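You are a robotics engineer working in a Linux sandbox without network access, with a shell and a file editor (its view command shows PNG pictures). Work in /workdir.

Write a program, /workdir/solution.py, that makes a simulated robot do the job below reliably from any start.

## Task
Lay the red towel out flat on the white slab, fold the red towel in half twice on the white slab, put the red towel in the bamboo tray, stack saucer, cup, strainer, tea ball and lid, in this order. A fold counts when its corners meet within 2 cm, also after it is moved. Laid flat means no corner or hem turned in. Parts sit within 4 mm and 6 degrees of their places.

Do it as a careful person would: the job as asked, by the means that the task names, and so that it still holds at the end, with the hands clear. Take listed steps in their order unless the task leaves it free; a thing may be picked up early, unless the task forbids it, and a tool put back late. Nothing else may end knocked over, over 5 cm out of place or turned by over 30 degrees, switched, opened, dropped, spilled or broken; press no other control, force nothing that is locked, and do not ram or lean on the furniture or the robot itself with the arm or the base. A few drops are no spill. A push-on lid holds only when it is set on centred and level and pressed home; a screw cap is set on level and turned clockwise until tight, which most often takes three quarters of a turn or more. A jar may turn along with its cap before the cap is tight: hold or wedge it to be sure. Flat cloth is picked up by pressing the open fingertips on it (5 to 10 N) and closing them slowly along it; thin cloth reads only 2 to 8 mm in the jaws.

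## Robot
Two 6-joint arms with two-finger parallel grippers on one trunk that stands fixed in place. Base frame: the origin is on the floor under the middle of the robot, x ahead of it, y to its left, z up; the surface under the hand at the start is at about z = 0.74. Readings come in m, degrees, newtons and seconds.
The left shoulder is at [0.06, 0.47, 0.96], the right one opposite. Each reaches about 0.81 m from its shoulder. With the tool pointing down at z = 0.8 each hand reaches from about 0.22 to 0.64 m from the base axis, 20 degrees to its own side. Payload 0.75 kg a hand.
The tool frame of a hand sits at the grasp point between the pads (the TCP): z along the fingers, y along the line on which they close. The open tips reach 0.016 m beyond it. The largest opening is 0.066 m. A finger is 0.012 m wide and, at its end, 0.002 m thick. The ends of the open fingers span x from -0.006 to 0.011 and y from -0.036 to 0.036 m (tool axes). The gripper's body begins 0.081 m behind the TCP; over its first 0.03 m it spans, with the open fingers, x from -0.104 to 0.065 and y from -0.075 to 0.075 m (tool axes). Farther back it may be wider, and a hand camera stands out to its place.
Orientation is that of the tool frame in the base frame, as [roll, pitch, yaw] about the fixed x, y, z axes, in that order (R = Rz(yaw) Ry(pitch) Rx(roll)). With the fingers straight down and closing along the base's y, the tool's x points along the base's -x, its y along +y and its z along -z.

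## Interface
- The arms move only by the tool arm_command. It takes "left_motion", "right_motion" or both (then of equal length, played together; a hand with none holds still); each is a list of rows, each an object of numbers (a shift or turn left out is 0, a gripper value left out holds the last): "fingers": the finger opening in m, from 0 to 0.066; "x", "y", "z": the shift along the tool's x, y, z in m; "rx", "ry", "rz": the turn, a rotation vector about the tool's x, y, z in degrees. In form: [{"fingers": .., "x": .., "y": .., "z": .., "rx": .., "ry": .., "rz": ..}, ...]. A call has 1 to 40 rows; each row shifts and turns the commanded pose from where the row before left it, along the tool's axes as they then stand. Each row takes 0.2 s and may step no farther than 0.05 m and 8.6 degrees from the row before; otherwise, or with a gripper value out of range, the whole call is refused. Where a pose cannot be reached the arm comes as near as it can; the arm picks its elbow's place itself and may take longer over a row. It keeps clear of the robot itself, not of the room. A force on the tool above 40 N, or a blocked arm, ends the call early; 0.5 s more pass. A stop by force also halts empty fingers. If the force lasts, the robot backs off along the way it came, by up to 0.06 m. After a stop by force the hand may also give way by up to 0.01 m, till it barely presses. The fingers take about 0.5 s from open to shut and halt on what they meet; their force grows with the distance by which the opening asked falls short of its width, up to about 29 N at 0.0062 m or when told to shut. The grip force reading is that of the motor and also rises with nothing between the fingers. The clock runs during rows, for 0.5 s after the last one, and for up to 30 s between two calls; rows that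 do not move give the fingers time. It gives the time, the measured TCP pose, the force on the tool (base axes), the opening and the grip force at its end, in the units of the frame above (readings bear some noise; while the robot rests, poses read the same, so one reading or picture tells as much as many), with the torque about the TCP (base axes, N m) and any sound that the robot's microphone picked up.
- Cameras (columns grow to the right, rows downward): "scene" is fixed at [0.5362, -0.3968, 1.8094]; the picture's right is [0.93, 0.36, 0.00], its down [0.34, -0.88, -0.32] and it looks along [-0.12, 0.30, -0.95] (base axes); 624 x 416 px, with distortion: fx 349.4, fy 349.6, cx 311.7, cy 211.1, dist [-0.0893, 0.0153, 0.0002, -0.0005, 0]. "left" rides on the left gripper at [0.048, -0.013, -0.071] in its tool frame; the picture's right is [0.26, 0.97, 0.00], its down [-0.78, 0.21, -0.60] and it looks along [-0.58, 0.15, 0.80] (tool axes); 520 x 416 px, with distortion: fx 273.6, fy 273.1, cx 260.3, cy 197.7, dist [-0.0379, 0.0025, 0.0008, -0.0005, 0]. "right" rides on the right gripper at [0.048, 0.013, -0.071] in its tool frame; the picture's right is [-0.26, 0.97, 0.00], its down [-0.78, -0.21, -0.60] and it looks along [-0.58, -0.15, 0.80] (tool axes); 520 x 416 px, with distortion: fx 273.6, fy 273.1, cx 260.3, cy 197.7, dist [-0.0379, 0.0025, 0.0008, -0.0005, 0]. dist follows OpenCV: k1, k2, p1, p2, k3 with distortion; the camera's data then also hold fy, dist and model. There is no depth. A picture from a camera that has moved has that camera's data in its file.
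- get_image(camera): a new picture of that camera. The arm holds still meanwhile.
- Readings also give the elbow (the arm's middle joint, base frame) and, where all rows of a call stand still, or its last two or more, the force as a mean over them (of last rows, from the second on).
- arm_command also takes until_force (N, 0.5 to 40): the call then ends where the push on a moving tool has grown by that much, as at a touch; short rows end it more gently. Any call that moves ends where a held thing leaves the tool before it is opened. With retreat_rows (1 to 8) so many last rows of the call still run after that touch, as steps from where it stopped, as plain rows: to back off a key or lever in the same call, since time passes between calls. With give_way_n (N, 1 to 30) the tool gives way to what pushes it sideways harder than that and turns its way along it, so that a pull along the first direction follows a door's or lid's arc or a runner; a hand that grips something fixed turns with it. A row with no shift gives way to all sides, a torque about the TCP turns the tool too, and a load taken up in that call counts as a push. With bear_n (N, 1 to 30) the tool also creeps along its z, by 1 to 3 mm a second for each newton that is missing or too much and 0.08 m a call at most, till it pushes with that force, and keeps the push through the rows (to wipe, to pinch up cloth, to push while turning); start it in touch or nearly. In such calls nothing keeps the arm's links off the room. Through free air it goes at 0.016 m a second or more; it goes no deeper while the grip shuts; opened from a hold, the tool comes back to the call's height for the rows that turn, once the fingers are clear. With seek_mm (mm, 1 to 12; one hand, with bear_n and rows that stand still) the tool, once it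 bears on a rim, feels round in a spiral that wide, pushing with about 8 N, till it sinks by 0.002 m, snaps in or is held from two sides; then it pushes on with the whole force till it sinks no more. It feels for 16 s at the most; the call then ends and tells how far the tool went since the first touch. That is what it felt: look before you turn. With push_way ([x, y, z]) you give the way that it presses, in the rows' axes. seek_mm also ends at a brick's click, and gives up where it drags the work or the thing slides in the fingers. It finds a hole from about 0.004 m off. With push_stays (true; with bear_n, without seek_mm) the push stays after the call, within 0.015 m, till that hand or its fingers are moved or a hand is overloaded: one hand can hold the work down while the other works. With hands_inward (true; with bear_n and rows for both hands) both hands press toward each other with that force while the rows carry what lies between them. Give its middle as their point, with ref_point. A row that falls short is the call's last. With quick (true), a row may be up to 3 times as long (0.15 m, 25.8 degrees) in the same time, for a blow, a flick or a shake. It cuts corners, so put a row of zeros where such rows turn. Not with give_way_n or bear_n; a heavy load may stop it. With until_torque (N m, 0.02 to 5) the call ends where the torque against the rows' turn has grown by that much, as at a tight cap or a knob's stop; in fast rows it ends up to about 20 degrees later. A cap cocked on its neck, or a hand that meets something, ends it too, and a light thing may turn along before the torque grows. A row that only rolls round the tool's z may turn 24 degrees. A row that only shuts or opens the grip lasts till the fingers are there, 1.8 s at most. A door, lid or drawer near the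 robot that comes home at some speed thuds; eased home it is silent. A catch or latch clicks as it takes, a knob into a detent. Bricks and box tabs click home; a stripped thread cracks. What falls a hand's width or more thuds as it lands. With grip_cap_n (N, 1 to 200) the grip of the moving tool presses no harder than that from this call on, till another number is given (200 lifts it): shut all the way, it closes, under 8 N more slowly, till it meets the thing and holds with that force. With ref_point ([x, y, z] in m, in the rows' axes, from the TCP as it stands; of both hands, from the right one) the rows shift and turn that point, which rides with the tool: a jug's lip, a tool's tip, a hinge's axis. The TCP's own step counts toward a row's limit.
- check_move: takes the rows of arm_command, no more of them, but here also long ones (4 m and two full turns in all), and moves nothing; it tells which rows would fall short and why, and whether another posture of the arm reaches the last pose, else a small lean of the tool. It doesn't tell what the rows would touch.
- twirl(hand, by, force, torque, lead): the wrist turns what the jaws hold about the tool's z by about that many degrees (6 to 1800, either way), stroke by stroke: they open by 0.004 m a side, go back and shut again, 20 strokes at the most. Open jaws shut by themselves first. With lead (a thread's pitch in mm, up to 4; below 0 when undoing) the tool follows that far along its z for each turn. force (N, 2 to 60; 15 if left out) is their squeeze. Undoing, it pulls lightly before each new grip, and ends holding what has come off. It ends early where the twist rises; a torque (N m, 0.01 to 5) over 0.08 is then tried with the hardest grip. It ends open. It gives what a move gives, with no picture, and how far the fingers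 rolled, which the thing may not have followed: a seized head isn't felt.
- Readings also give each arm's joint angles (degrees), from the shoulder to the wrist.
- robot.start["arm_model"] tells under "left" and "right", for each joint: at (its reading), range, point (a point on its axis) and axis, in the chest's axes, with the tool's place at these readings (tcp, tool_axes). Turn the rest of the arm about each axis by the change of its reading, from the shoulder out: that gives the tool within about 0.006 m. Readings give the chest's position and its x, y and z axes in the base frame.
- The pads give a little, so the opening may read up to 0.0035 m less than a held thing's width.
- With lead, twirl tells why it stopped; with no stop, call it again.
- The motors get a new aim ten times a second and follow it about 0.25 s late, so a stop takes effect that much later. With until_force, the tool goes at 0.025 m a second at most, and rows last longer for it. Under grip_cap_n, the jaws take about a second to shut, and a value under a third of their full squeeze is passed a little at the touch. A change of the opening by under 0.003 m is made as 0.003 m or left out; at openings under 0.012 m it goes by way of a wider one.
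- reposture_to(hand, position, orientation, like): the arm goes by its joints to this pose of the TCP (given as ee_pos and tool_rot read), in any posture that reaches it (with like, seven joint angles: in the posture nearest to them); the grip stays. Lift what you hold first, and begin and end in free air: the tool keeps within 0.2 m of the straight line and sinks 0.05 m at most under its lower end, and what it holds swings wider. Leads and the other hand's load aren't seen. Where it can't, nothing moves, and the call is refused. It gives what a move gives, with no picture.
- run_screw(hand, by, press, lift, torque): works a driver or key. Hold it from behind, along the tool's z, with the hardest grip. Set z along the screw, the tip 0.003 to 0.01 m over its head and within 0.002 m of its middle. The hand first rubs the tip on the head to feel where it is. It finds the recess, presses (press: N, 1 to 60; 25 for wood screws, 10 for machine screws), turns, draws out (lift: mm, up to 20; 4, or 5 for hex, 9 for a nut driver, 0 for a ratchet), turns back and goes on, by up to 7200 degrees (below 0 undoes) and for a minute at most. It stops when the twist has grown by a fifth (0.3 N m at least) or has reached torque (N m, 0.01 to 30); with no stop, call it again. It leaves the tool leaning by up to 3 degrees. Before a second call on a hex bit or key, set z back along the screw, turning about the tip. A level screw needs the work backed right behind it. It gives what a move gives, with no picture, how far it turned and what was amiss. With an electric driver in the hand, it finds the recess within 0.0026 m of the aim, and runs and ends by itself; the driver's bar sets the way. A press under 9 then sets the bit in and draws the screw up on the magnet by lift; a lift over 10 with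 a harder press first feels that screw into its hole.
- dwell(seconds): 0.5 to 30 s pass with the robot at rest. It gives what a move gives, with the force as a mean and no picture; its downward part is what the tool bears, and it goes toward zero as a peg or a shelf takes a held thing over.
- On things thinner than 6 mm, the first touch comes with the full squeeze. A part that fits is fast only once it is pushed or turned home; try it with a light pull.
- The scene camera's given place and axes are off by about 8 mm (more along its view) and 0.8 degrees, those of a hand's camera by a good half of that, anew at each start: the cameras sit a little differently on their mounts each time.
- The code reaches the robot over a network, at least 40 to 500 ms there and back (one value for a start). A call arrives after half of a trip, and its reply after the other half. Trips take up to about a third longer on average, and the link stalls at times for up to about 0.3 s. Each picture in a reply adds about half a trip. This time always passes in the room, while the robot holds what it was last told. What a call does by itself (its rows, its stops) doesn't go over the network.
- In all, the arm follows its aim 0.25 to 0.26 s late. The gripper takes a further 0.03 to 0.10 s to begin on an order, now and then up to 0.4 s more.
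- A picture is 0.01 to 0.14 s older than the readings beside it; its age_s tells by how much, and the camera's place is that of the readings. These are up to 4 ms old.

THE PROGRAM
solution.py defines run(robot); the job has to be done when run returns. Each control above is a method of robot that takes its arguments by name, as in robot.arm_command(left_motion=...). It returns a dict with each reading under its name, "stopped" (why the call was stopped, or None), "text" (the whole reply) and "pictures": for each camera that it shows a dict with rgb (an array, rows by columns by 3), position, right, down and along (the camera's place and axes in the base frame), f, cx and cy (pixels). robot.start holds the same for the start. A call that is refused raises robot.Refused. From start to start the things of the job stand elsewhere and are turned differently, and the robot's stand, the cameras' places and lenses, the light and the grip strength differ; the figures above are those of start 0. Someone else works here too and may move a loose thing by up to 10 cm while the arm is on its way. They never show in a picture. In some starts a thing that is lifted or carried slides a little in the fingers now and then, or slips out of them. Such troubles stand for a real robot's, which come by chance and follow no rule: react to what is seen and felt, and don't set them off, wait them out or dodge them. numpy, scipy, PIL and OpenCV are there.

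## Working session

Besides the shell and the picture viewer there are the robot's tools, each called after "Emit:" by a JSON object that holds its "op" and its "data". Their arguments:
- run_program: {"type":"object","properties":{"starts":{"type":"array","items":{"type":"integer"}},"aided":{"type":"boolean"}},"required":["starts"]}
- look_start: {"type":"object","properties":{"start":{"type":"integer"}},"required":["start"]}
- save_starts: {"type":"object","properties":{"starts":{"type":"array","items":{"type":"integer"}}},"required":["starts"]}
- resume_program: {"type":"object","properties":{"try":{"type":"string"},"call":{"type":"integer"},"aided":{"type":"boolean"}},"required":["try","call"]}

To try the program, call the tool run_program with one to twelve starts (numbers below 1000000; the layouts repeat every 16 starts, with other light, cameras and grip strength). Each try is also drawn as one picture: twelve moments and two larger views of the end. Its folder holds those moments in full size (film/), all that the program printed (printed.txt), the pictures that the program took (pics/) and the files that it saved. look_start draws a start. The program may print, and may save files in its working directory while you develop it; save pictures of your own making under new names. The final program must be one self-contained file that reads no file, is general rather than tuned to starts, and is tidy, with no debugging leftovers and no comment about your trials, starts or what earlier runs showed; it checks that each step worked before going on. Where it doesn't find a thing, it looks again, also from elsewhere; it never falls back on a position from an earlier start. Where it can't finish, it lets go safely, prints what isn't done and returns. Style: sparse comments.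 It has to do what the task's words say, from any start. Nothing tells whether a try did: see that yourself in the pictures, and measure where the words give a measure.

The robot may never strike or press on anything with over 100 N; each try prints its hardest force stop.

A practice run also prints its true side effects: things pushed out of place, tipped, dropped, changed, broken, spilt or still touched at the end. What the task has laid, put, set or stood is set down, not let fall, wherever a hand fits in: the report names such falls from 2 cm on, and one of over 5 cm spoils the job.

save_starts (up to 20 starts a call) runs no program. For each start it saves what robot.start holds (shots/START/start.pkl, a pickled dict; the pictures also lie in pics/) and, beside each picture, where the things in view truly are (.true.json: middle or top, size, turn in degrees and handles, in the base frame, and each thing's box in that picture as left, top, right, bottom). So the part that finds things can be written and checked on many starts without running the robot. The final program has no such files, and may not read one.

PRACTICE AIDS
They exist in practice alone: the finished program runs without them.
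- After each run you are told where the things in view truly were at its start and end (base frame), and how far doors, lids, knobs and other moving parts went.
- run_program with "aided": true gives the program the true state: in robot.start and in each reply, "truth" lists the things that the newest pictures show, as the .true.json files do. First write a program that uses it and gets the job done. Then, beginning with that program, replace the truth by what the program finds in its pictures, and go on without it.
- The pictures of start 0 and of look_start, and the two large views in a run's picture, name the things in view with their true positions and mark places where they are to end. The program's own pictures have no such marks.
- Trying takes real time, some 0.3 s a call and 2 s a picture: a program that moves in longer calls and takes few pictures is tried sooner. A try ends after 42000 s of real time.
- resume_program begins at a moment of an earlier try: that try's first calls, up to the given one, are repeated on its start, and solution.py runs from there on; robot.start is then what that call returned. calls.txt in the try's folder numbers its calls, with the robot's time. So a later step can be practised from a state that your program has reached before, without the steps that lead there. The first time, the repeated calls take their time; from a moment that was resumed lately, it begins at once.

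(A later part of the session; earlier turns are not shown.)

```bash
cd /workdir && cat src/fold.py src/tray.py src/dev.py src/e54.py
```

```text
# ---------------------------------------------------------------- folding

V = dict(f1=(3, 4), in1=0.033, end1=0.02, f2=(3, 3), d2=0.002, shift=-0.01, in2=0.04, end2=0.032, roll=40, taut=0.005, stop=9)


class Edge:
    """An edge of the towel, pleated by both hands near its ends.

    middle lies between the hands, and yaw is the heading from there into the cloth: away from the robot for sense 1, toward it for -1."""

    def __init__(self, rig, ends, sense, insets, tilts):
        self.rig, self.sense, self.insets = rig, sense, insets
        self.yaw = heading(ends[0] - ends[1]) - 90 * sense
        above = {}
        for h, end in zip(rig.hands, ends):
            inward = min(sense, h.side) < 0
            p = at(end + 0.015 * direction(self.yaw) + 0.02 * inward * h.side * self.left, rig.table + 0.085)
            above[h] = p, h.ease(p, self.tool(h, p, 8 * inward)), OPEN
        rig.go(above, rest=1)
        middle, yaw, self.width = edge_between(*(see_corner(rig, h, end, self.yaw, h.side * sense)[0] for h, end in zip(rig.hands, ends)))
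        self.yaw, self.apart = yaw + 90 - 90 * sense, self.width - sum(insets)
        self.middle = at(middle, rig.table) + (insets[1] - insets[0]) / 2 * self.left
        self.tilts = {}
        for h, wish in zip(rig.hands, tilts):
            needed = [h.tilt_for(self.spot(h, ahead, 0), self.yaw + 90 * max(sense, h.side), wish) for ahead in (0.01, 0.035)]
            self.tilts[h] = min(max(wish, *(90 if tilt is None else tilt for tilt in needed)), wish + 16)

    @property
    def left(self):
        return direction(self.yaw + 90 * self.sense)

    def spot(self, h, ahead, height):
        return self.middle + ahead * direction(self.yaw) + h.side * self.apart / 2 * self.left + height * UP

    def tool(self, h, p, tilt):
        return tool(min(wrap(self.yaw + 90 * max(self.sense, h.side)), h.bearing(p) + 165), tilt)

    def poses(self, ahead, height, roll=0.0):
        """The jaws stand across the edge, pointing forward by roll or as the reach needs."""
        spots = {h: self.spot(h, ahead, height) for h in self.rig.hands}
        for roll in np.radians(np.arange(roll, 50 if height > 0.025 else roll + 1)):
            poses = {h: (p, turned(roll * direction(self.yaw - 90)) @ self.tool(h, p, self.tilts[h])) for h, p in spots.items()}
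            if all(h.reaches(p, R, 3) or abs(wrap(h.bearing(p) - self.yaw)) > 60 for h, (p, R) in poses.items()):
                break
        return {h: (p, h.ease(p, R, 1)) for h, (p, R) in poses.items()}

    def take(self, depth, thickness, forces):
        """The inner fingertips hold the cloth down while the outer ones push its edge in along the table."""
        def poses(gap, height=0.0):
            return self.poses(depth - gap / 2, height, np.degrees(thickness / gap))

        rig, gaps = self.rig, np.linspace(depth + 0.01, 0.013, 7)
        rig.go({h: [(*poses(gaps[0], height)[h], gaps[0]) for height in (0.05, 0.016)] for h in rig.hands})
        rig.settle(rig.hands, 0.002)
        rig.go(poses(gaps[0], 0.001), step=0.005, free=False)
        for _ in range(4):
            tracks = {h: [] for h in rig.hands}
            for gap in gaps:
                for (h, pose), force in zip(poses(gap).items(), forces):
                    h.aim = h.inverse(*pose, h.aim + h.offset) - h.offset
                    tracks[h].append((h.pushing(-force * UP), gap))
            if rig.send(tracks, free=False):
                break
            gaps = gaps[min(np.abs(gaps - h.gap).argmin() for h in tracks):]
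        for h in rig.hands: print('   pleat', h.name, self.tilts[h], h.gap, ((h.tip - poses(0.013)[h][0]) @ np.array([direction(self.yaw), self.left, UP]).T * 1000).round(1), h.force); rig.look(h, 'x')
        for _ in range(3):
            if rig.go({h: [(*pose, 0)] * 2 for h, pose in poses(0.01).items()}, free=False):
                break
        layers(rig, 'taken', self.middle, self.yaw)
        left, right = (h.side * (h.tip - self.middle) @ self.left - self.apart / 2 for h in rig.hands)
        if self.sense < 0: left = right = 0
        self.insets, self.apart = (self.insets[0] - left, self.insets[1] - right), self.apart + left + right
        self.middle = self.middle + (left - right) / 2 * self.left
        return all(holds(h) for h in rig.hands)

    def lead(self, path, step):
        """Along a path of (way ahead of middle, height, roll)."""
        draw(self.rig, [self.poses(*point) for point in path], step=step, rest=1)

    def swing(self, middle, yaw, height, step):
        """Takes the hands to this middle and heading."""
        start, first, path = at((self.rig.left.goal[0] + self.rig.right.goal[0]) / 2, middle[2]), self.yaw, []
        for share in np.linspace(0, 1, 9)[1:]:
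            self.middle, self.yaw = start + share * (middle - start), first + min(1.3 * share, 1) * (yaw - first)
            path.append(self.poses(0, height))
        draw(self.rig, path, step=step, rest=2, free=False)

    def land(self, corner, yaw):
        """Drags the hanging end to about this left corner, and lays the cloth away from there. True if it lies square."""
        rig, tail = self.rig, corner + self.width / 2 * direction(yaw - 90)
        self.swing(tail - 0.055 * direction(yaw), yaw, 0.4, 0.02)
        self.middle = tail
        layers(rig, 'hang', tail, yaw)
        self.lead([(-0.05, 0.37), (0, 0.355), (0.07, 0.343), (0.115, 0.31), (0.15, 0.262), (0.175, 0.19)], 0.016)
        point, self.yaw, legs = fit_corner(Top(rig.look(None, 'land'), corner + 0.002 * UP, 0.22, 0.001), corner, yaw, 1, 0.18)
        layers(rig, 'land', tail, yaw, False)
        print('   landed', point - corner, self.yaw, legs)
        self.middle = point - self.width / 2 * self.left
        return legs > 25 and abs(self.yaw - yaw) < 11

    def bring_back(self, shift):
        """Moves the edge back over the end that has landed, shifted to the right, each hand looking at its corner."""
        rig = self.rig
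        ends = [self.middle + h.side * self.width / 2 * self.left for h in rig.hands]
        for leg in [(0.155, 0.14), (0.11, 0.095), (0.07, 0.06)], [(0.045, 0.035)], [(V['end1'], 0.016)]:
            middle, self.yaw, _ = edge_between(*ends)
            self.middle = middle + ((self.insets[1] - self.insets[0]) / 2 - shift) * self.left
            self.lead(leg, 0.014)
            seen = [see_corner(rig, h, end, self.yaw, h.side, 'over') for h, end in zip(rig.hands, ends)]
            ends = [point if legs > 15 and dist(point, end) < 0.025 else end for end, (point, _, legs) in zip(ends, seen)]
            layers(rig, 'over %.0f' % self.yaw, self.middle, self.yaw, False)

    def move_jaws(self, start, path, rest=0, roll=0):
        """Along a path of (way ahead of start, height, gap)."""
        self.rig.go({h: [(*self.poses(start + ahead, height, roll)[h], gap) for ahead, height, gap in path] for h in self.rig.hands}, step=0.008, rest=rest, free=False)
        layers(self.rig, 'jaws', self.middle, self.yaw)


def draw_aside(rig, sheet):
    """Draws the flat towel to where both hands reach its left edge."""
    shift = np.minimum([0.28, 0.11, 0] - at(sheet.corners[1], 0), 0)
    if np.linalg.norm(shift) < 0.01:
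        return sheet
    centre = sheet.corners.mean(0)
    slide(rig, (centre, sheet.yaw), (centre + shift, sheet.yaw), {rig.right: 0.15 * unit(shift - [0, 0.03, 0])[:2]})
    return Sheet(stand_back(rig, 'slid'))


def first_fold(rig, sheet):
    """Hangs the towel up by a short edge, lays its other end down, and brings the held edge back onto that."""
    edge = Edge(rig, draw_aside(rig, sheet).corners[:2], 1, (0.022, 0.022), (0, 6))
    if abs(edge.width - SHORT) > 0.03 or not edge.take(V['in1'], 0.001, V['f1']):
        raise Slip
    edge.lead([(0.036, 0.025), (0.05, 0.09), (0.065, 0.2), (0.075, 0.4)], 0.02)
    corner = at([max(rig.slab[0] - 0.19, 0.29), min(0.07, rig.border - 0.1)], rig.table)
    for _ in range(3):
        if edge.land(corner, 14.0):
            break
        edge.lead([(0.12, 0.3), (0.05, 0.4)], 0.025)
    else:
        raise Slip
    edge.bring_back(V['shift'])
    edge.move_jaws(V['end1'], [(0, 0.01, None)])
    edge.move_jaws(V['end1'], [(-0.005, 0.01, 0.012), (-0.015, 0.01, 0.032)], 2)
    edge.move_jaws(V['end1'], [(-0.028, 0.018, 0.04), (-0.028, 0.045, 0.04)])
    edge.move_jaws(0.016, [(0.008, 0.04, 0.02), (0.006, 0.02, 0.02), (0, 0.001, 0.02)], 1)
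    edge.move_jaws(0.016, [(0, 0.06, 0.02)])
    sheet = Sheet(stand_back(rig, 'fold1'), (SHORT, LONG / 2), edge.yaw)
    layers(rig, 'fold1', edge.middle, edge.yaw, False)
    if abs(sheet.share - 1.03) > 0.1 or np.abs(sheet.lack).max() > 0.025 or V['stop'] == 1:
        raise Slip
    return sheet


def second_fold(rig, sheet):
    """Turns the first fold to the left, and brings the far side over onto the near one."""
    goal = at([nearest_x(rig) * 0.3 + 0.32, min(-0.01, rig.border - 0.19)], rig.table)
    slide(rig, (at(sheet.corners.mean(0), rig.table), sheet.yaw), (goal, 90.0), {h: (0.06 * h.side, 0.09 * h.side) for h in rig.hands})
    sheet = Sheet(stand_back(rig, 'spun'), (LONG / 2, SHORT))
    layers(rig, 'spun', goal, sheet.yaw + 180, False)
    inspect(rig, sheet, 'half')
    edge = Edge(rig, sheet.corners[[0, 3]], -1, (0.017, 0.023), (24, 16))
    if abs(edge.width - LONG / 2) > 0.025 or not edge.take(V['in2'], V['d2'], V['f2']):
        raise Slip
    roll, edge.yaw = -V['roll'], (edge.yaw + sheet.yaw + 180) / 2
    edge.apart += V['taut']; edge.middle = edge.middle + V['taut'] / 2 * edge.left
    edge.tilts = {h: 20 - 80 * h.side * edge.middle[1] for h in rig.hands}
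    edge.lead([(V['in2'] - 0.01, 0.02, -5), (-0.02, 0.035, -20)], 0.012)
    edge.middle = edge.middle + (SHORT - V['in2'] - 0.02) * direction(edge.yaw)
    layers(rig, 'drawn', edge.middle, edge.yaw)
    edge.lead([(-0.195, 0.064, -20), (-0.15, 0.087, -30), (-0.1, 0.08, roll), (-0.066, 0.053, roll), (-0.052, 0.029, roll)], 0.012)
    up, back = np.sin(np.radians(-roll)) / 2, np.cos(np.radians(roll)) / 2
    edge.move_jaws(-V['end2'], [(-0.003, 0.02, None), (0, 0.014, None)], 0, roll)
    edge.move_jaws(-V['end2'], [(-back * gap, 0.014 + up * gap, gap) for gap in (0.012, 0.034)], 4, roll)
    edge.move_jaws(-V['end2'], [(0.036, 0.014 + up * 0.034, 0.034), (0.036, 0.05, 0.016)], 0, roll)
    edge.move_jaws(0, [(-0.052, 0.045, 0), (-0.05, 0.032, 0), (-0.03, 0.016, 0), (-0.012, 0.003, 0)], 2, roll)
    edge.move_jaws(0, [(-0.014, 0.07, 0)], 0, roll)
    sheet = Sheet(stand_back(rig, 'fold2'), (LONG / 2, SHORT / 2), edge.yaw - 180)
    pile(rig, 'fold2', edge.yaw, False); inspect(rig, sheet, 'packet')
    if abs(sheet.share - 1) > 0.2 or np.abs(sheet.lack).max() > 0.035 or V['stop'] == 2:
        raise Slip
    return sheet


def take_spine(rig, packet):
    """Grips the middle of the second fold: one fingertip stays on the packet and the other comes in low. Gives the place."""
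    h, way = rig.right, direction(packet.yaw)
    middle = at(packet.corners[[0, 3]].mean(0), rig.table)
    rig.go({h: (middle + 0.1 * UP, h.lean(middle + 0.1 * UP, packet.yaw + 90), OPEN)}, rest=1)
    out = see_edge(rig, h, middle, packet.yaw, 0.008)
    if out is None:
        raise Slip
    inner = middle + (out - 0.042) * way
    R = h.lean(inner + 0.075 * way, packet.yaw + 90)

    def pose(gap, height=0.0):
        return inner + gap / 2 * way + height * UP, turned(min(0.006 / gap, 0.35) * direction(packet.yaw + 90)) @ R, gap

    rig.go({h: [pose(0.052, 0.06), pose(0.052, 0.03)]})
    rig.settle([h], 0.002)
    rig.go({h: pose(0.052)}, step=0.006, free=False)
    rig.look(h, 'x')
    for _ in range(3):
        if rig.go({h: [pose(gap) for gap in np.linspace(max(h.gap, 0.014), 0.014, 7)[1:]] + [(pose(0.008, 0.002)[0], None, 0)] * 2}, free=False):
            break
    rig.look(h, 'x'); pile(rig, 'spine shut', packet.yaw + 180, False)
    if not holds(h):
        raise Slip
    return inner


def stow(rig, packet):
    """Draws the packet by its spine into the tray."""
    h, (centre, yaw) = rig.right, find_tray(rig)
    start, way, back = take_spine(rig, packet), direction(packet.yaw), direction(yaw + 90)
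    end = centre - 0.05 * back
    guides = np.array([start + 0.015 * way, start + 0.11 * direction(packet.yaw - 25), end + 0.36 * back + [0.03, 0, 0], end + 0.22 * back])
    draw(rig, [{h: (guides[0] + 0.03 * UP,)}], step=0.008, free=False)
    path = [(np.array([(1 - u) ** 3, 3 * u * (1 - u) ** 2, 3 * u * u * (1 - u), u ** 3]) @ guides + 0.03 * UP, np.interp(u, (0, 0.7), (packet.yaw + 90, yaw)))
            for u in np.linspace(0, 1, 10)[1:]]
    draw(rig, [{h: carry(h, p, 0, turn)} for p, turn in path], step=0.015, free=False)
    pile(rig, 'dragged', yaw + 90)
    path = [end + behind * back + height * UP for behind, height in ((0.17, 0.055), (0.11, 0.055), (0.06, 0.04), (0.02, 0.028), (0, 0.014))]
    draw(rig, [{h: (p, tool(yaw))} for p in path], step=0.01, free=False)
    let_go(rig, [h])
    sheet = Sheet(stand_back(rig, 'stowed'), (LONG / 2, SHORT / 2), yaw - 90)
    pile(rig, 'stowed', yaw + 90, False); inspect(rig, sheet, 'intray')


# ---------------------------------------------------------------- the tray

TRAY, WALL = (0.26, 0.2), 0.007


def find_box(top, mask, size):
    """Centre and heading of the rectangle of this size that mask fills best, and how well (1 at most)."""
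    n = len(mask)
    inner = tuple(int(round(s / top.step)) | 1 for s in size[::-1])
    outer = tuple(s + 2 * int(0.012 / top.step) for s in inner)
    best = (-1.0, None, 0.0)
    for steps in (np.arange(-88.0, 90, 4), np.arange(-3, 3.1, 0.5)):
        for yaw in best[2] + steps:
            M = cv2.getRotationMatrix2D((n / 2, n / 2), -yaw, 1)
            level = cv2.warpAffine(mask.astype(np.float32), M, (n, n))
            a, b = (cv2.boxFilter(level, -1, k, normalize=False, borderType=cv2.BORDER_CONSTANT) for k in (inner, outer))
            score = a / np.prod(inner) - 0.5 * (b - a) / (np.prod(outer) - np.prod(inner))
            if score.max() > best[0]:
                spot = np.argwhere(score > score.max() - 0.005).mean(0)
                best = (score.max(), top.places(cv2.invertAffineTransform(M) @ [spot[1], spot[0], 1]), yaw)
    return best[1], wrap(best[2], 180), best[0]


def tray_in(view, around):
    top = Top(view, around + 0.018 * UP, 0.4, 0.003)
    wood = top.seen & bamboo(cv2.GaussianBlur(top.rgb, (0, 0), 1))
    filled = ndimage.binary_fill_holes(top.shaped(wood | top.cloth, cv2.MORPH_CLOSE, 0.012))
    filled &= ndimage.distance_transform_edt(~top.shaped(wood, cv2.MORPH_OPEN, 0.009)) * top.step < 0.09
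    centre, yaw, fit = find_box(top, np.where(top.seen, filled * (1 - 0.3 * top.cloth), 0.4), TRAY)
    print('   tray', centre, yaw, round(fit, 2))
    return (at(centre, around[2]), yaw) if fit > 0.55 else None


def find_tray(rig):
    """Centre of the tray and heading of its long side."""
    h, beside = rig.right, rig.slab - [0, 0.38, 0]
    rough = tray_in(rig.look(), beside)
    spots = [rough[0] if rough else beside, beside + [0.1, -0.12, 0], beside + [0, 0.15, 0]]
    for _ in range(6):
        spot = spots.pop(0)
        rig.go({h: (*carry(h, spot + [-0.08, 0, 0.33], 0, 0), OPEN)}, rest=1)
        found = tray_in(rig.look(h, 'tray'), spot)
        if found and dist(found[0], spot) < 0.04:
            return found
        spots = [found[0]] + spots if found else spots + [spot]
    raise Trouble('the tray was not found')


def slide_tray(rig, goal, within):
    """Draws the tray by the middle of its right rim to goal (centre, heading). Gives where it took it from."""
    h, first = rig.right, None
    for _ in range(5):
        now = find_tray(rig)
        if dist(now[0], goal[0]) < within and abs(now[1] - goal[1]) < 6:
            return first or now
        (p, R), (p2, R2) = [(c - (TRAY[1] - WALL) / 2 * direction(yaw + 90) + 0.011 * UP, tool(yaw)) for c, yaw in (now, goal)]
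        rig.go({h: [(p + 0.1 * UP, R, 0.036), (p + 0.03 * UP,)]})
        rig.settle([h], 0.003)
        rig.go({h: (p,)}, step=0.012, free=False)
        rig.fingers([h], 0)
        if 0.003 < h.gap < 0.012:
            first = first or now
            rig.go({h: (p2 + 0.002 * UP, R2)}, step=0.02, turn=4, free=False)
        rig.fingers([h], 0.024)
        rig.go({h: (h.goal[0] + 0.1 * UP,)})
    raise Trouble('the tray could not be moved')

import pickle
np.set_printoptions(precision=4, suppress=True, linewidth=200)
LOG, MOVES = [], []
def truth(rig, name='red towel', reply=None):
    for t in (reply or rig.last).get('truth') or []:
        if t['name'] == name: return t
_look = Rig.look
def look(self, hand=None, tag=''):
    v = _look(self, hand); LOG[-1].update(p=v.p, R=v.R, tag=tag, table=self.table); return v
Rig.look = look
_picture = Rig.picture
def picture(self, cam, tag=''):
    pic = _picture(self, cam)
    LOG.append(dict(tag=tag, cam=cam, pic=dict(pic, rgb=cv2.imencode('.jpg', pic['rgb'], [cv2.IMWRITE_JPEG_QUALITY, 93, cv2.IMWRITE_JPEG_SAMPLING_FACTOR, cv2.IMWRITE_JPEG_SAMPLING_FACTOR_444])[1]), truth=self.seen.get('truth'), q={h.name: h.q.copy() for h in self.hands}, gap={h.name: h.gap for h in self.hands}, off={h.name: h.offset.copy() for h in self.hands}, clock=self.last['clock'], call=len(MOVES)))
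    return pic
Rig.picture = picture
_send = Rig.send
def send(self, tracks, **o):
    n = len(next(iter(tracks.values())))
    least = min(space(*(h.balls(*h.forward((tracks[h][k][0] if h in tracks else h.q) + h.offset), (tracks[h][k][1] if h in tracks else None) or h.gap) for h in self.hands)) for k in range(n - 1, -1, -2))
    if least < 0.012: print('!! hands %.0f mm apart' % (least * 1000), self.last['clock'])
    ok = _send(self, tracks, **o)
    MOVES.append({h.name: dict(aim=h.aim.copy(), goal=h.goal[0], order=h.order.copy(), q=h.q.copy(), F=h.force.copy(), gap=h.gap, moved=h in tracks, tip=h.tip) for h in self.hands} | dict(ok=ok, stopped=self.last['stopped'], clock=self.last['clock'], text=self.last['text'], n=len(next(iter(tracks.values()))), o=o))
    if not ok and not o.get('until_force') and 'held thing' not in str(self.last['stopped']): print('!! call not played', self.last['clock'], self.last['stopped'], [l for l in self.last['text'].split('\n') if 'short' in l])
    return ok
Rig.send = send
def state(rig, tag, h=None):
    s = '%-8s t=%.0f ' % (tag, rig.last['clock'])
    for k in ([h] if h else rig.hands):
        s += '%s %s gap %.4f F %s | ' % (k.name[0], k.tip, k.gap, k.force)
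    print(s)
def towel(rig, tag, show=True):
    rig.look(None, tag)
    t = truth(rig, reply=rig.seen)
    if t and show: print('  towel', tag, t['own_corners'], t['lies_open'], t['top_z'], {k: v for k, v in t.items() if k not in ('name', 'centre', 'corners', 'own_corners', 'lies_open', 'top_z', 'box')} or '')
    return t
def save(**extra):
    pickle.dump(dict(pics=LOG, moves=MOVES, **extra), open('log.pkl', 'wb'))

def mine(rig, p):
    s = np.array(truth(rig, 'white slab', rig.start0)['top'])
    return (np.array(p) - s) @ about_z(rig.slab_yaw).T + rig.slab
def corners_now(rig, tag, show=True):
    t = towel(rig, tag, False); c = mine(rig, t['own_corners'])
    if show: print('  towel', tag, (c * 1000).round().astype(int).tolist(), t['lies_open'], t['top_z'])
    return c
def keep(rig):
    return dict(border=rig.border, table=rig.table, slab=rig.slab, slab_yaw=rig.slab_yaw, scene=rig.scene, hands={h.name: (h.offset, h.shift, h.mount, h.fingers) for h in rig.hands},
                white={h.name if h else 'scene': w for h, w in rig.white.items()})
def resume(rig, run):
    if len(run) == 3:
        import glob
        key = lambda st: np.round(st['pictures']['scene']['position'] if 'scene' in st.get('pictures', {}) else rig.robot.get_image(camera='scene')['pictures']['scene']['position'], 4).tolist()
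        me = key({})
        run = next(d.split('/')[-2] for d in glob.glob(f'/workdir/runs/{run}_start*/log.pkl') if key(pickle.load(open(d, 'rb'))['start0']) == me)
    S = pickle.load(open(f'/workdir/runs/{run}/log.pkl', 'rb'))
    rig.start0 = S.get('start0', S['start']); S = S['state']
    rig.table, rig.slab, rig.slab_yaw, rig.scene = S['table'], S['slab'], S['slab_yaw'], S['scene']
    rig.white = {None: S['white']['scene']}; rig.border = S.get('border') or rig.slab[1] + 0.24
    for h in rig.hands:
        h.offset, h.shift, h.mount, h.fingers = S['hands'][h.name]; rig.white[h] = S['white'][h.name]

def run(robot):
    dog = threading.Timer(float(open('/workdir/dog.txt').read()), lambda: (save(start=robot.start, start0=rig.start0, state=keep(rig)), os._exit(3))); dog.daemon = True; dog.start()
    rig = Rig(robot); rig.start0 = robot.start
    try: job(rig)
    except Trouble as e: print('TROUBLE', e)
    finally: save(start=robot.start, start0=rig.start0, state=keep(rig))

def variant():
    lines = open('/workdir/variant.txt').read().strip().split('\n')
    open('/workdir/variant.txt', 'w').write('\n'.join(lines[1:]) + '\n')
    print('VARIANT', lines[0]); return eval(lines[0])
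def spreadof(rig, tag):
    t = towel(rig, tag, False); c = mine(rig, t['own_corners'])
    d = max(dist(a, b) for a in c for b in c)
    print('  %s spread %.0f' % (tag, d * 1000), ((c - at(c.mean(0), rig.table)) * 1000).round().astype(int).tolist(), 'at', c.mean(0)[:2].round(3), t['lies_open'], t['top_z'])
    return c, mine(rig, t['corners'])
def press_open(rig, hands, to=0.064, force=3):
    down = {h: h.aim for h in hands}
    rig.send({h: [(h.pushing(-force * UP), o) for o in np.linspace(0, to, int(to / 0.008) + 1)] for h in hands}, free=False)
    for h in hands: h.aim = down[h]
    rig.go({h: (h.goal[0] + 0.05 * UP,) for h in hands}, step=0.015)
def audit(rig, path, gap=0.01):
    L, R = rig.hands
    print('  audit', [('' if all(h.reaches(*p[h][:2], 1) for h in p) else 'X', round(space(*(h.balls(*p[h][:2], gap) for h in rig.hands)) * 1000),
          round(min((b[0][:, 2] - b[1])[:14].min() - rig.table for b in (h.balls(*p[h][:2], gap) for h in rig.hands)) * 1000)) for p in path])
    return path
def true_tray(rig):
    rig.look(None, 'tray'); t = truth(rig, 'towel tray', rig.seen)
    return at(mine(rig, t['top']), rig.table), wrap(t['yaw'] + 90 + np.degrees(rig.slab_yaw), 180)
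def off_truth(rig, part, foot, axis):
    t = truth(rig, {'saucer': 'green saucer', 'cup': 'green tea cup', 'strainer': 'tea strainer', 'tea ball': 'pressed tea ball', 'lid': 'green cup lid'}[part.name], rig.seen)
    return '' if not t else 'T%s t%d' % (((foot + axis * part.height / 2 - mine(rig, t['centre'])) * 1000).round(1), t['tilt'])
def tea_report(rig):
    T = {t['name']: t for d in LOG for t in d['truth'] or []}
    c = [np.array(T[n]['centre']) for n in ('green saucer', 'green tea cup', 'tea strainer', 'pressed tea ball', 'green cup lid')]
    print('TEA', [('%.1f' % (dist(c[a], c[b]) * 1000), '%.0f' % ((c[a][2] - c[b][2]) * 1000)) for a, b in ((1, 0), (2, 1), (3, 2), (4, 2))], rig.last['clock'])
import builtins, io
_out = open('mine.txt', 'w')
def print(*a, **k):
    builtins.print(*a, **k, file=_out); _out.flush()
    if str(a[0]).startswith(('TEA', 'TROUBLE', 'RESULT')): builtins.print(*a, **k)
def tell(rig, tag):
    t = truth(rig, reply=rig.seen)
    if t: print('  [%s t=%.0f]' % (tag, rig.last['clock']), ((mine(rig, t['own_corners']) - rig.table * UP) * 1000).round().astype(int).tolist(), 'open', t['lies_open'], 'top', t['top_z'])
    return t

def from_corner(rig, p):
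    t = truth(rig, reply=rig.seen)
    if not t: return ''
    d = np.linalg.norm(mine(rig, t['own_corners']) - p, axis=1); return 'T c%d %.0f' % (d.argmin(), d.min() * 1000)
def held_corners(rig):
    if not rig.robot.start.get('truth'): return ''
    rig.look(None, 'taut'); return [from_corner(rig, h.tip) for h in rig.hands]
import threading, os
def layers(rig, tag, origin, yaw, fresh=True):
    if not rig.robot.start.get('truth') and not rig.seen.get('truth'): return
    if fresh: rig.look(None, tag)
    t = truth(rig, reply=rig.seen)
    if not t: return print('  ', tag, 'hidden')
    c = mine(rig, t['own_corners']); A = np.array([direction(yaw), direction(yaw + 90), UP]).T
    f = lambda p: ((p - at(origin, rig.table)) @ A * 1000).round().astype(int).tolist()
    d = lambda a, b: round(np.linalg.norm(c[a] - c[b]) * 1000)
    print(tag, 't=%.0f' % rig.last['clock'], 'pairs', d(0, 1), d(2, 3), 'cross', d(0, 3), d(1, 2), 'all', max(d(a, b) for a in range(4) for b in range(4)), f(c), *(['hands', f(rig.left.tip), f(rig.right.tip), rig.left.gap, rig.right.gap] if fresh else []))
def close_look(rig, tag, middle, yaw, width):
    spots = {h: at(middle + 0.015 * direction(yaw) + h.side * max(width / 2, 0.1) * direction(yaw + 90), rig.table + 0.09) for h in rig.hands}
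    rig.go({h: (h.goal[0], h.ease(h.goal[0], tool(yaw)), OPEN) for h in rig.hands}, turn=7)
    rig.go({h: (p, h.ease(p, tool(yaw)), OPEN) for h, p in spots.items()}, rest=1)
    for h in rig.hands: rig.look(h, tag)
def pile(rig, tag, yaw, fresh=True):
    if not rig.robot.start.get('truth') and not rig.seen.get('truth'): return
    if fresh: rig.look(None, tag)
    t = truth(rig, reply=rig.seen)
    if t:
        c = mine(rig, t['own_corners']); layers(rig, tag, c.mean(0), yaw, False); print('      at', (c.mean(0)[:2] * 1000).round(), 'top', t['top_z'], 'gap', rig.right.gap)
def inspect(rig, sheet, tag):
    L, R = rig.hands; c = sheet.corners; inn = lambda p: at(p + 0.015 * unit(c.mean(0) - p), rig.table)
    for spots in {'half': [{L: c[1], R: c[2]}], 'packet': [{L: c[1], R: c[2]}], 'intray': [{R: c[1]}, {R: c[2]}]}[tag]:
        for t in (10, 40)[:1 + (tag != 'half')]:
            ps = {h: tool(-90 * h.side if tag != 'intray' else 0, t) for h in spots}
            rig.go({h: (inn(p) - (0.1 if t < 20 else 0.06) * ps[h][:, 2] + (0.02 if t < 20 else 0) * ps[h][:, 0], ps[h], OPEN) for h, p in spots.items()}, rest=1)
            for h in spots: rig.look(h, tag)
    if tag != 'half': rig.go({h: (h.tip + 0.08 * UP,) for h in spots}); park(rig, [L])

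def job(rig):
    import traceback
    survey(rig); park(rig)
    home = slide_tray(rig, (np.array([nearest_x(rig) + 0.182, min(-0.45, rig.slab[1] - 0.43), rig.table]), 0.0), 0.02)
    folded = False
    for _ in range(8):
        if rig.last['clock'] > 650: break
        try:
            was, folded = folded, False
            sheet = flatten(rig, was); folded = True
            t = truth(rig, reply=rig.seen); print('FLAT', t and t['lies_open'], t and t['top_z'], rig.last['clock'])
            stow(rig, second_fold(rig, first_fold(rig, sheet)))
        except (Slip, Trouble) as e:
            print('FAILED', e, [l.split(' in ')[-1] + l.split(',')[1][5:] for l in traceback.format_exc().split('\n') if 'File' in l][1:], rig.last['clock']); put_down(rig)
```

```bash
cd /workdir && cat dry.py; echo ------; cat lib.py; echo ------; cat sum.sh; echo ------; cat zz.py; echo -----; cat raw.py; echo -----; cat f2.sh callat.py
```

```text
import pickle,sys,traceback,types
exec(''.join(open(f'src/{n}.py').read() for n in 'base cam calib cloth towel flat tray fold'.split()))
import builtins
P=builtins.print
def print(*a,**k): pass
mine=lambda r,c:np.array([np.array([0.455,0.015,0.74])-0.097*direction(60)]*4)
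pile=layers=close_look=from_corner=held_corners=tell=lambda *a,**k: ""
truth=lambda *a,**k: {"own_corners":0}; Rig.seen=None
start=pickle.load(open('shots/0/start.pkl','rb'))
W={}
def send(self,tracks,free=True,gain=1,**o):
    st=[f for f in traceback.extract_stack() if f.name not in('send','go','draw','<module>','lead','settle')]
    key='/'.join('%s:%d'%(f.name,f.lineno) for f in st[-2:]); w=W.setdefault(key,[1,99,1,1,0])
    for steps in zip(*tracks.values()):
        for h,(q,g) in zip(tracks,steps):
            h.q=h.aim=h.order=h.slack=q
            if g is not None: h.gap=max(g,0.002)
        B=[h.balls(*h.pose,h.gap) for h in self.hands]
        w[0]=min(w[0],space(*B)); w[1]=min([w[1]]+[np.degrees(min((h.q-LOW).min(),(HIGH-h.q).min())) for h in tracks])
        for c,r in B:
            w[2]=min(w[2],(np.hypot(np.maximum(c[:,0]-0.185,0),np.maximum(c[:,2]-0.833,0))-r).min()); w[3]=min(w[3],(c[:,2]-r)[np.r_[:14,22]].min()-0.74)
        w[4]=max([w[4]]+[np.degrees(np.arccos(min(-h.pose[1][2,2],1))) for h in tracks])
    return True
Rig.send=send
Rig.fingers=lambda s,hs,o,**k:[setattr(h,'gap',o) for h in hs]
def fake(c,yaw,size):
    return types.SimpleNamespace(corners=np.array([at(c,0.74)+a*size[1]/2*direction(yaw)+b*size[0]/2*direction(yaw+90) for a,b in((1,1),(-1,1),(-1,-1),(1,-1))]),yaw=yaw,share=1,lack=np.zeros(4))
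NOW={}
def see_corner(rig,h,guess,yaw,side,tag=''):
    NOW[h]=guess
    if tag and NOW["w"]<0.22: NOW[rig.left]=guess+NOW["w"]*direction(yaw)
    elif h is rig.right: NOW["w"]=dist(guess,NOW[rig.left])
    return guess,yaw,30
_slide=slide
def slide(rig,a,b,s): NOW['slid']=b; _slide(rig,a,b,s)
def stand_back(rig,tag=''): park(rig); return tag
def Sheet(tag,size=(LONG,SHORT),yaw=0):
    if tag=='spun': return fake(NOW['slid'][0],NOW['slid'][1]-90,size)
    if tag in('slid','laid'): return fake(*NOW['slid'],size)
    if tag=='stowed': return fake(find_tray(rig)[0],yaw,size)
    if tag=='fold2': return fake([0.38+0.3*(rig.slab[0]-0.448),NOW['slid'][0][1]],0,size)
    m,y,w=edge_between(NOW[rig.left],NOW[rig.right]); return fake(m-(-0.0975 if tag=='fold1' else -0.0675)*direction(y),yaw,size)
Rig.look=lambda *a:None
def Top(v,c,*a): return types.SimpleNamespace(rim=np.array([c]*30))
exec('def inspect'+open('src/dev.py').read().split('def inspect')[1])
find_corners=lambda t:[]
fit_corner=lambda top,g,yaw,*a:(g,yaw,30)
find_tray=lambda rig:(np.array([nearest_x(rig) + 0.182, min(-0.45, rig.slab[1] - 0.43), rig.table]), 0.0)
for sx,sy,b,DY in ((0.448,-0.02,0.24,10),(0.448,0.03,0.145,0),(0.448,0.08,0.2,-8),(0.498,-0.07,0.23,10),(0.498,0.03,0.24,0)):
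    rig=Rig(types.SimpleNamespace(start=start)); rig.slab=np.array([sx,sy,0.74]); rig.border=sy+b; park(rig); W.clear(); P('==',sx,sy,b)
    s=fake([near_hem(rig)+0.135,lane(rig)],0,(LONG,SHORT))
    try:
        for k in range(4*len(sys.argv[1:])): sweep(rig,s,k,0.002); park(rig); stroke(rig,rig.hands[k//2],types.SimpleNamespace(point=s.corners[k],ear=0.015,inward=direction(225+90*k))); park(rig)
        close_corners(rig,s); park(rig); square_up(rig,s,0,0); park(rig)
        for h in rig.hands: h.gap=0.002
        lay_out(rig); park(rig)
        stow(rig,second_fold(rig,first_fold(rig,s)))
    except (Trouble,Slip): P(traceback.format_exc()[-400:])
    for k,w in W.items():
        if w[0]<0.012 or w[1]<0.3 or w[2]<0.012 or w[3]<0.02 or w[4]>50: P('  %-42s apart %.0f joint %.1f stand %.0f low %.0f tilt %.0f'%(k,w[0]*1e3,w[1],w[2]*1e3,w[3]*1e3,w[4]))
------
import pickle,json,time,sys
exec(''.join(open(f'src/{n}.py').read() for n in 'base cam calib cloth towel flat tray parts'.split()))
np.set_printoptions(precision=4, suppress=True, linewidth=200)
from mont import mont
def load(run):
    D=pickle.load(open(f'runs/{run}/log.pkl','rb')); S=D['state']
    for d in D['pics']:
        if d['pic']['rgb'].ndim<3: d['pic']['rgb']=cv2.imdecode(d['pic']['rgb'],1)
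        if 'p' in d:
            v=View(d['pic']); v.p,v.R=d['p'],d['R']; v.white=S['white'][d['cam']]; v.clear=np.ones(v.rgb.shape[:2],np.uint8); v.hand=d['cam']!='scene'
            if d['cam']!='scene': v.clear[S['hands'][d['cam']][3]]=0
            d['v']=v
    s0=np.array(next(t for t in D['start0']['truth'] if t['name']=='white slab')['top'])
    D['mine']=lambda p:(np.array(p)-s0)@about_z(S['slab_yaw']).T+S['slab']
    D['T']={t['name']:t for d in D['pics'][::-1] for t in d['truth'] or []}
    return D
------
#!/bin/bash
# sum.sh run [starts]: one line per start
r=$1; shift
for d in $(if [ $# -gt 0 ]; then for s in "$@"; do echo /workdir/runs/${r}_start$s; done; else ls -d /workdir/runs/${r}_start* | sort -V; fi); do echo "== ${d##*start}: $(grep -E "  end |taut|SLIP|!!|swept|pinch|reach|\[state|\[laid|\[slid|failed|   corner [0-9]" $d/mine.txt | grep -v "^  \[taut" | sed -E 's/array//g; s/ t=[0-9]+\] \[\[.*\]\] open//; s/ top .*//; s/end \[[^]]*\] T( c. [0-9]+).*/E\1/; s/pinch (.)[^t]*t.*tilt ([0-9]+).*gap 0\.0([0-9.]*).*/\1\2g\3/; s/SLIP.*/SLIP/; s/T c/c/g; s/swept ([0-9]).*/S\1/; s/\[laid//; s/corner ([0-9]) \[\(([0-9.]+).*/k\1:\2/; s/corner ([0-9]) \[\]/k\1:-/' | cut -c1-40 | tr -d "'\n" | tr -s ' ')"; done
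------
exec(open('lib.py').read())
# zz.py run:i,j ... : big top views centred on the towel
import os
ims=[];lab=[]
for a in sys.argv[1:]:
    r,ks=a.split(':');D=load(r)
    for k in ks.split(','):
        for i in ([int(k)] if k.lstrip('-').isdigit() else [i for i,d in enumerate(D['pics']) if d['tag']==k and d['cam']=='scene']):
            d=D['pics'][i];t=next(t for t in d['truth'] if t['name']=='red towel')
            top=Top(d['v'],at(D['mine'](t['centre']),D['state']['table']+0.001),float(os.environ.get('H',0.23)),float(os.environ.get('ST',0.0011)))
            im=np.ascontiguousarray(np.clip(top.rgb*225,0,255).astype(np.uint8)[...,::-1])
            for c in D['mine'](t['own_corners']): cv2.circle(im,tuple(int(v) for v in top.pixels(c)),3,(0,255,0),1)
            n=len(im);cut=float(os.environ.get('CUT',0.13));ims.append(im[::-1,::-1][int(n*cut):int(n*(1-cut))]);lab.append('%s #%d %s %.2f'%(r[:3]+r[9:].join('s '),i,d['tag'],t['lies_open']))
mont(ims,'v/m.png',int(os.environ.get('C',3)),1,labels=lab)
-----
import pickle,sys,os,cv2
from mont import mont
# raw.py run:tag,tag|i ... : raw pictures
ims=[];lab=[];W=int(os.environ.get('W',380))
for a in sys.argv[1:]:
    r,ks=a.split(':');D=pickle.load(open(f'runs/{r}/log.pkl','rb'))
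    for k in ks.split(','):
        for i in ([int(k)] if k.lstrip('-').isdigit() else [i for i,d in enumerate(D['pics']) if d['tag']==k and d['cam']!='scene']):
            d=D['pics'][i];im=d['pic']['rgb']
            if im.ndim<3: im=cv2.imdecode(im,1)
            im=im[...,::-1] if d['cam']=='scene' else im[::-1,::-1,::-1]
            ims.append(cv2.resize(im,(W,W*4//5),interpolation=cv2.INTER_AREA));lab.append('%s #%d %s'%(r[:3]+r[9:].join('s '),i,d['tag']))
mont(ims,'v/m.png',int(os.environ.get('C',4)),1,labels=lab)
-----
cd /workdir; r=$1; cat runs/$r/mine.txt | cut -c1-170 | grep -v -E "border|^  \[";  H=0.15 ST=0.0009 C=5 CUT=0.05 rm -f v/m.png v/a.png; H=0.16 ST=0.001 C=6 CUT=0.05 python3 zz.py $r:${2:-drawn,fold2,dragged,stowed}; cp v/m.png v/a.png; W=${W:-330} C=6 python3 raw.py $r:${3:-x,over,hover}; python3 cat2.py; date
import pickle,sys
# callat.py run:picture ... : the call number before that picture
for a in sys.argv[1:]:
    r,k=a.split(':');D=pickle.load(open(f'runs/{r}/log.pkl','rb'))
    d=D['pics'][int(k)] if k.lstrip('-').isdigit() else next(d for d in D['pics'] if d['tag']==k)
    L=[l.split() for l in open(f'runs/{r}/calls.txt') if l[0].isdigit()]
    print(a,min((l for l in L if l[3]!='get_image'),key=lambda l:abs(float(l[1])-d['clock'])))
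```

```bash
cd /workdir && cat src/tea.py
```

```text
# ---------------------------------------------------------------- stacking the tea things

OVERVIEWS = [(0.25, 0.3, 0), (0.42, 0.24, 0), (0.4, 0.42, -30), (0.27, 0.16, 0), (0.5, 0.36, 0), (0.28, 0.44, 0)]
STAND = (0.185, 0.095)      # front of the robot's platform, and its top over the table


def hide(view, points):
    pixels = view.pixels(points)
    pixels = pixels[pixels[:, 0] > -1e3]
    if len(pixels) > 2:
        cv2.fillConvexPoly(view.clear, cv2.convexHull(pixels.round().astype(np.int32)), 0)


def look_past(rig, h, tag=''):
    """A view with the fingers masked as they stand, and with them what they hold, which is measured anew."""
    view = rig.look(h, tag)
    tip, R = h.pose
    ends = np.array([[(x, y, z) for x in xs for y in (-0.001, thick)] for xs, thick, z in (((-0.007, 0.007), 0.003, 0.001), ((-0.028, 0.024), 0.034, -0.07))])
    view.clear[:] = 1
    for side in (-1, 1):
        hide(view, tip + (np.linspace(*ends, 15).reshape(-1, 3) + [0, h.gap / 2, 0]) * [1, side, 1] @ R.T)
    if h.load:
        part, foot, axis = h.load[0], tip + R @ h.load[1], R @ h.load[2]
        if part is not BALL:
            fits = [fit_rings([view], part, foot, axis, *doubt) for doubt in ((0.004, 0.0015, 0.2), (0.01, 0.004, 8.0))]
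            fit = fits[int(np.nan_to_num(fits[1][2]) > np.nan_to_num(fits[0][2]) + 0.15)]
            if np.linalg.norm(fit[0] - foot) > 0.0025 or fit is fits[1] or not fit[2] > 0.55: print('   in hand', tag, ((fit[0] - foot) * 1000).round(1), np.degrees(fit[1] - axis).round(1), np.round([f[2] for f in fits], 2), h.gap, off_truth(rig, part, *fit[:2]))
            if fit[2] > 0.5:
                foot, axis = fit[:2]
                h.load = (part, R.T @ (foot - tip), R.T @ axis)
        hide(view, np.concatenate([foot + z * axis + (part.radius + 0.001) * ROUND @ upright(axis).T for z in (0, part.rings[0, 1])]))
    return view


def room(rig, h, tip, R, gap, but):
    """Least distance from the hand in this pose to the tea things, the table and the robot's platform."""
    centres, radii = h.balls(tip, R, gap)
    gaps = [np.hypot(np.maximum(centres[:, 0] - STAND[0], 0), np.maximum(centres[:, 2] - rig.table - STAND[1], 0)) - radii,
            (centres[:, 2] - radii - rig.table - BOARD_TOP)[radii > 0.012]]
    for part in PARTS:
        if part.foot is not None and part not in but:
            aside = np.linalg.norm(centres[:, :2] - part.foot[:2], axis=1) - part.radius
            gaps.append(np.hypot(np.maximum(aside, 0), np.maximum(centres[:, 2] - part.foot[2] - part.height, 0)) - radii)
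    return float(np.concatenate(gaps).min())


def under(part):
    return [part] + (under(part.base) if part.base else [])


def seat_of(part):
    return at(part.base.foot, SAUCER.foot[2] + sum(p.seat for p in under(part)))


def gripping(part, foot, axis, yaw, tilt):
    R = upright(axis) @ tool(yaw, tilt)
    return foot + part.grip[1] * axis + part.grip[2] * R[:, 2], R


def opening(part):
    return min(OPEN, part.grip[0] + 0.02)


def plan_grip(rig, h, part):
    """Yaw and tilt of the grip, and the yaw at the stack, that leave the most room and are nearest to upright."""
    def best_yaw(foot, axis, tilt, but):
        ways = []
        for off in range(-90, 91, 15):
            tip, R = gripping(part, foot, axis, h.bearing(foot) + off, tilt)
            poses = [tip, tip + 0.03 * UP + 0.02 * R[:, 0], tip + 0.06 * UP]
            if all(h.reaches(p, R, 1.5) for p in poses):
                free = min(room(rig, h, p, R, opening(part), but) for p in poses)
                ways.append((min(free, 0.012) + min(free, 0.002) * 4 - 4e-5 * abs(off), h.bearing(foot) + off))
        return max(ways, default=(-1, 0))

    plans = []
    for tilt in range(-9, 50, 3):
        (a, yaw), (b, yaw_there) = best_yaw(part.foot, part.axis, tilt, under(part) if stacked(part, 0.03) else [part]), best_yaw(seat_of(part), UP, tilt, under(part))
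        plans.append((a + b - 2e-4 * abs(tilt), yaw, tilt, yaw_there))
    if max(plans)[0] < 0:
        raise Trouble(f'the {part.name} cannot be gripped where it is')
    return max(plans)[1:]


def stacked(part, within):
    return part.base is not None and part.base.foot is not None and dist(part.foot, part.base.foot) < within


def seated(part, within):
    return stacked(part, within) and part.axis[2] > np.cos(np.radians(5)) and abs(part.foot[2] - seat_of(part)[2]) < 0.0035


def has(h, part):
    return -0.0055 < h.gap - part.grip[0] < 0.0025


def move(rig, h, path, **options):
    """Raises Slip if the hand loses its load on the way."""
    for _ in range(2):
        played = rig.go({h: path}, **options)
        if h.load and not has(h, h.load[0]):
            raise Slip
        if played or not h.load:
            break
        path = path[-2:]


def travel(rig, h, tip, R):
    """Up, across over all the tea things, and down."""
    now, R_now = h.goal
    gap, hanging = (None, np.linalg.norm(h.load[1])) if h.load else (OPEN, 0.0)
    height = max([p.foot[2] + p.height for p in PARTS if p.foot is not None] + [rig.table + 0.08]) + hanging + 0.03
    if dist(now, tip) < 0.04 and np.linalg.norm(turn_between(R_now, R)) < 0.3:
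        move(rig, h, [(tip, R, gap)], step=0.02, rest=1)
    else:
        move(rig, h, [(at(now, max(now[2], height)), None, gap), (at(tip, max(tip[2], height)), R), (tip, R)], step=0.025, rest=1)


def likeliest(rig, views, part, centre, half, in_turn=True):
    """The part's foot: on the table or the board, clear of the others, or in its seat if that is ready."""
    taken = [(p.foot, p.radius) for p in PARTS if p.foot is not None and p is not part]
    found = [spot(views, part, centre, (rig.table, rig.table + BOARD_TOP), taken, half)]
    if in_turn and part.base:
        foot, score = spot(views, part, seat_of(part), [seat_of(part)[2]], (), 0.07)
        found += [(foot, score)] * (foot is not None and dist(foot, seat_of(part)) < 0.025)
    if in_turn: print('   spot', part.name, found)
    return max(found, key=lambda f: f[1])[0]


def search(rig, h, parts, views=3):
    """Finds these parts in pictures from above."""
    seen = []
    for x, y, yaw in OVERVIEWS[:views]:
        travel(rig, h, np.array([x, y, rig.table + 0.3]), tool(yaw))
        seen.append(look_past(rig, h, 'over'))
    for part in parts:
        part.foot, part.axis = None, UP
    for part in sorted(parts, key=[SAUCER, CUP, LID, STRAINER, BALL].index):
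        part.foot = likeliest(rig, seen, part, (0.5, 0.3), 0.34, len(parts) == 1)


def inspect(rig, h, part, R=None):
    """A close look at the part where it was last seen. Gives the view if it is there, and updates its pose."""
    for again in range(2):
        inside = part is BALL and stacked(part, 0.02)
        top = part.foot + (STRAINER.height if inside else part.height) * UP
        R = h.lean(top + 0.05 * UP) if R is None else R
        if h.load:
            tip = top + R @ [0.025, 0.08, -0.12]
        else:
            tip = top + R @ ([0.03, 0, -0.12] if part is SAUCER else [0, 0, -0.085] if inside else [0.012, 0, -0.07])
        travel(rig, h, at(tip, max(tip[2], rig.table + 0.18 * bool(h.load))), R)
        view = look_past(rig, h, 'see ' + part.name)
        if inside:
            part.foot = ball_in(view, seat_of(part))
            if part.foot is not None: print('   ball', ((part.foot - seat_of(part)) * 1000).round(1), off_truth(rig, part, part.foot, UP))
            return None if part.foot is None else view
        levels = [seat_of(part)[2]] if stacked(part, 0.012) else sorted([rig.table, rig.table + BOARD_TOP], key=lambda z: abs(z - part.foot[2]))
        if part is BALL:
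            levels = [rig.table + BOARD_TOP * on_board(view, part.foot)]
        foot, axis, support = measure([view], part, part.foot, levels[:1] if h.load and not again else levels)
        if not support > 0.75 or stacked(part, 0.02): print('   see', part.name, foot, 'tilt %.0f support %.2f' % (np.degrees(np.arccos(axis[2])), support), off_truth(rig, part, foot, axis))
        if support > 0.58:
            if not (h.load and dist(foot, part.foot) < 0.003):
                part.foot, part.axis = foot, axis
            return view
        guess = likeliest(rig, [view], part, part.foot, 0.15)
        if guess is None or dist(guess, part.foot) < 0.005:
            return None
        part.foot, part.axis = guess, UP


def locate(rig, h, part, R=None):
    for views in (0, 3, 6):
        if views:
            search(rig, h, [part], views)
        view = part.foot is not None and inspect(rig, h, part, R)
        if view:
            return view
    raise Trouble(f'the {part.name} was not found')


def pick(rig, h, part):
    """Grips and lifts the part, and gives the yaw for the hand at the stack; None if it has to be tried again."""
    yaw, tilt, yaw_there = plan_grip(rig, h, part)
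    tip, R = gripping(part, part.foot, part.axis, yaw, tilt)
    wide = part.grip[0] > 0.05
    back = 0.02 * wide * unit(R[:, 0] - R[:, 0] @ part.axis * part.axis)
    travel(rig, h, tip + back + (part.height - part.grip[1] + part.grip[2] + 0.02) * part.axis, R)
    foot, _, support = fit_rings([look_past(rig, h, 'above')], part, part.foot, part.axis, 0.006, 0.0004, 0.4)
    if not support > 0.5:
        print('   above', ((foot - part.foot) * 1000).round(1), round(support, 2))
        return None
    tip = gripping(part, foot, part.axis, yaw, tilt)[0]
    rig.go({h: [(None, None, opening(part)), (tip + back, R)]}, step=0.008)
    if wide:
        rig.settle([h], 0.001, 4, 0.002)
        rig.go({h: (tip, R)}, step=0.006)
    rig.settle([h], 0.0015, 5, 0.001 if part is BALL else 0.002)
    e = h.tip - tip
    rig.fingers([h], 0, grip_cap_n=part.grip[3])
    print('   at grip', (e * 1000).round(1), 'tilt', tilt, 'gap', h.gap, rig.last[h.name + '_grip_force'])
    if not has(h, part):
        rig.fingers([h], opening(part))
        rig.go({h: (h.goal[0] + 0.05 * UP,)}, step=0.012)
        return None
    tip, R = h.pose
    pad = R.T @ (foot + part.grip[1] * part.axis - tip) * [1, 0, 1]
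    h.load = (part, pad - part.grip[1] * R.T @ part.axis, R.T @ part.axis)
    move(rig, h, [(h.goal[0] + 0.03 * UP,)], step=0.01)
    part.foot = None
    return yaw_there


def holding(h, target, yaw):
    """The pose that holds the load level with its foot at target."""
    level = upright(h.goal[1] @ h.load[2]).T @ h.goal[1]
    R = about_z(np.radians(yaw + 90 - heading(level[:, 1]))) @ level
    return target - R @ h.load[1], R


def place(rig, h, yaw, bias):
    """Lets the held part go just over its seat."""
    part = h.load[0]
    base, mouth = part.base, part.base.height - part.seat

    def over(height):
        return holding(h, seat_of(part) + bias + height * UP, yaw)

    for k in range(4):
        known = base.foot
        if k or dist(h.tip, known) > 0.015:
            locate(rig, h, base, over(0)[1])
        if dist(base.foot, known) > 0.003:
            print('   base moved', ((base.foot - known) * 1000).round(1))
            yaw = yaw + h.bearing(base.foot) - h.bearing(known)
            for p in under(base)[1:]:
                p.foot = p.foot + at(base.foot - known, 0)
        travel(rig, h, *over(mouth + 0.012))
        foot, _, support = fit_rings([look_past(rig, h, 'low')], SAUCER, SAUCER.foot, UP, 0.004, 0.0004, 0.4)
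        print('   low', ((foot - SAUCER.foot) * 1000).round(1), round(support, 2))
        if not support < 0.15:
            break
        move(rig, h, [(h.goal[0] + 0.04 * UP,)])
    move(rig, h, [over(mouth + 0.004)], step=0.006)
    rig.settle([h], 0.001, 5, 0.002)
    tip, R = over(0.003)
    rim = seat_of(part)[2] + mouth
    tip[2] = {BALL: rim - 0.0125, STRAINER: rim + 0.002 + 0.006 * abs(R[2, 0])}.get(part, tip[2])
    move(rig, h, [(tip, R)], step=0.006)
    rig.settle([h], 0.0008 if part is CUP else 0.0012, 8, 0.002)
    print('   down', ((h.tip - over(0)[0]) * 1000).round(1), h.force)
    rig.look(h, 'down')
    rig.fingers([h], min(OPEN, part.grip[0] + (0.0025 if part is BALL else 0.012)))
    if part is BALL:
        rig.fingers([h], 0.02)
    h.load, part.foot, part.axis = None, seat_of(part), UP
    rig.go({h: (tip + 0.04 * UP,)}, step=0.008)


def rest_ball(rig, h, spot):
    """Sets the tea ball down in the open, where it rocks onto its flat side. So it lands in the strainer without a leap."""
    travel(rig, h, *holding(h, spot + 0.02 * UP, h.bearing(spot)))
    move(rig, h, [holding(h, spot + 0.001 * UP, h.bearing(spot))], step=0.006)
    rig.settle([h], 0.003, 4, 0.001)
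    rig.fingers([h], 0.04)
    h.load, BALL.foot = None, spot
    rig.go({h: (h.goal[0] + 0.04 * UP,)}, step=0.01)


def stack(rig):
    h = rig.left
    search(rig, h, PARTS)
    locate(rig, h, SAUCER)
    vacant = []
    for part in PARTS[1:]:
        print(part.name, rig.last['clock'])
        inward = at(SAUCER.foot - part.base.foot, 0)
        bias = unit(inward) * min(np.linalg.norm(inward), 0.001) * (part is STRAINER)
        for k in range(8):
            view = locate(rig, h, part)
            if part is CUP and stacked(CUP, 0.02):
                foot, _, support = fit_rings([view], SAUCER, SAUCER.foot, UP, 0.005, 0.0004, 0.4)
                SAUCER.foot = foot if support > 0.5 else SAUCER.foot
                print('   cup off', ((CUP.foot - SAUCER.foot) * 1000).round(1), round(support, 2))
                bias = bias - 0.7 * at(CUP.foot - SAUCER.foot, 0) * seated(CUP, 0.004)
            if seated(part, {CUP: 0.0016 if k < 3 else 0.0033, BALL: 0.012}.get(part, 0.004)):
                break
            vacant += [part.foot] * (part in (CUP, STRAINER))
            try:
                yaw = pick(rig, h, part)
                spots = [p for p in vacant if all(q.foot is None or dist(p, q.foot) > q.radius + 0.04 for q in PARTS)]
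                if yaw is not None and part is BALL and spots:
                    vacant = []
                    rest_ball(rig, h, min(spots, key=lambda p: dist(p, h.shoulder)))
                elif yaw is not None:
                    place(rig, h, yaw, bias)
            except Slip:
                print('   SLIP', h.gap, h.tip)
                h.load, part.foot, part.axis = None, seat_of(part) if dist(h.tip, seat_of(part)) < 0.02 else None, UP
        else:
            raise Trouble(f'the {part.name} is not in its place')
```

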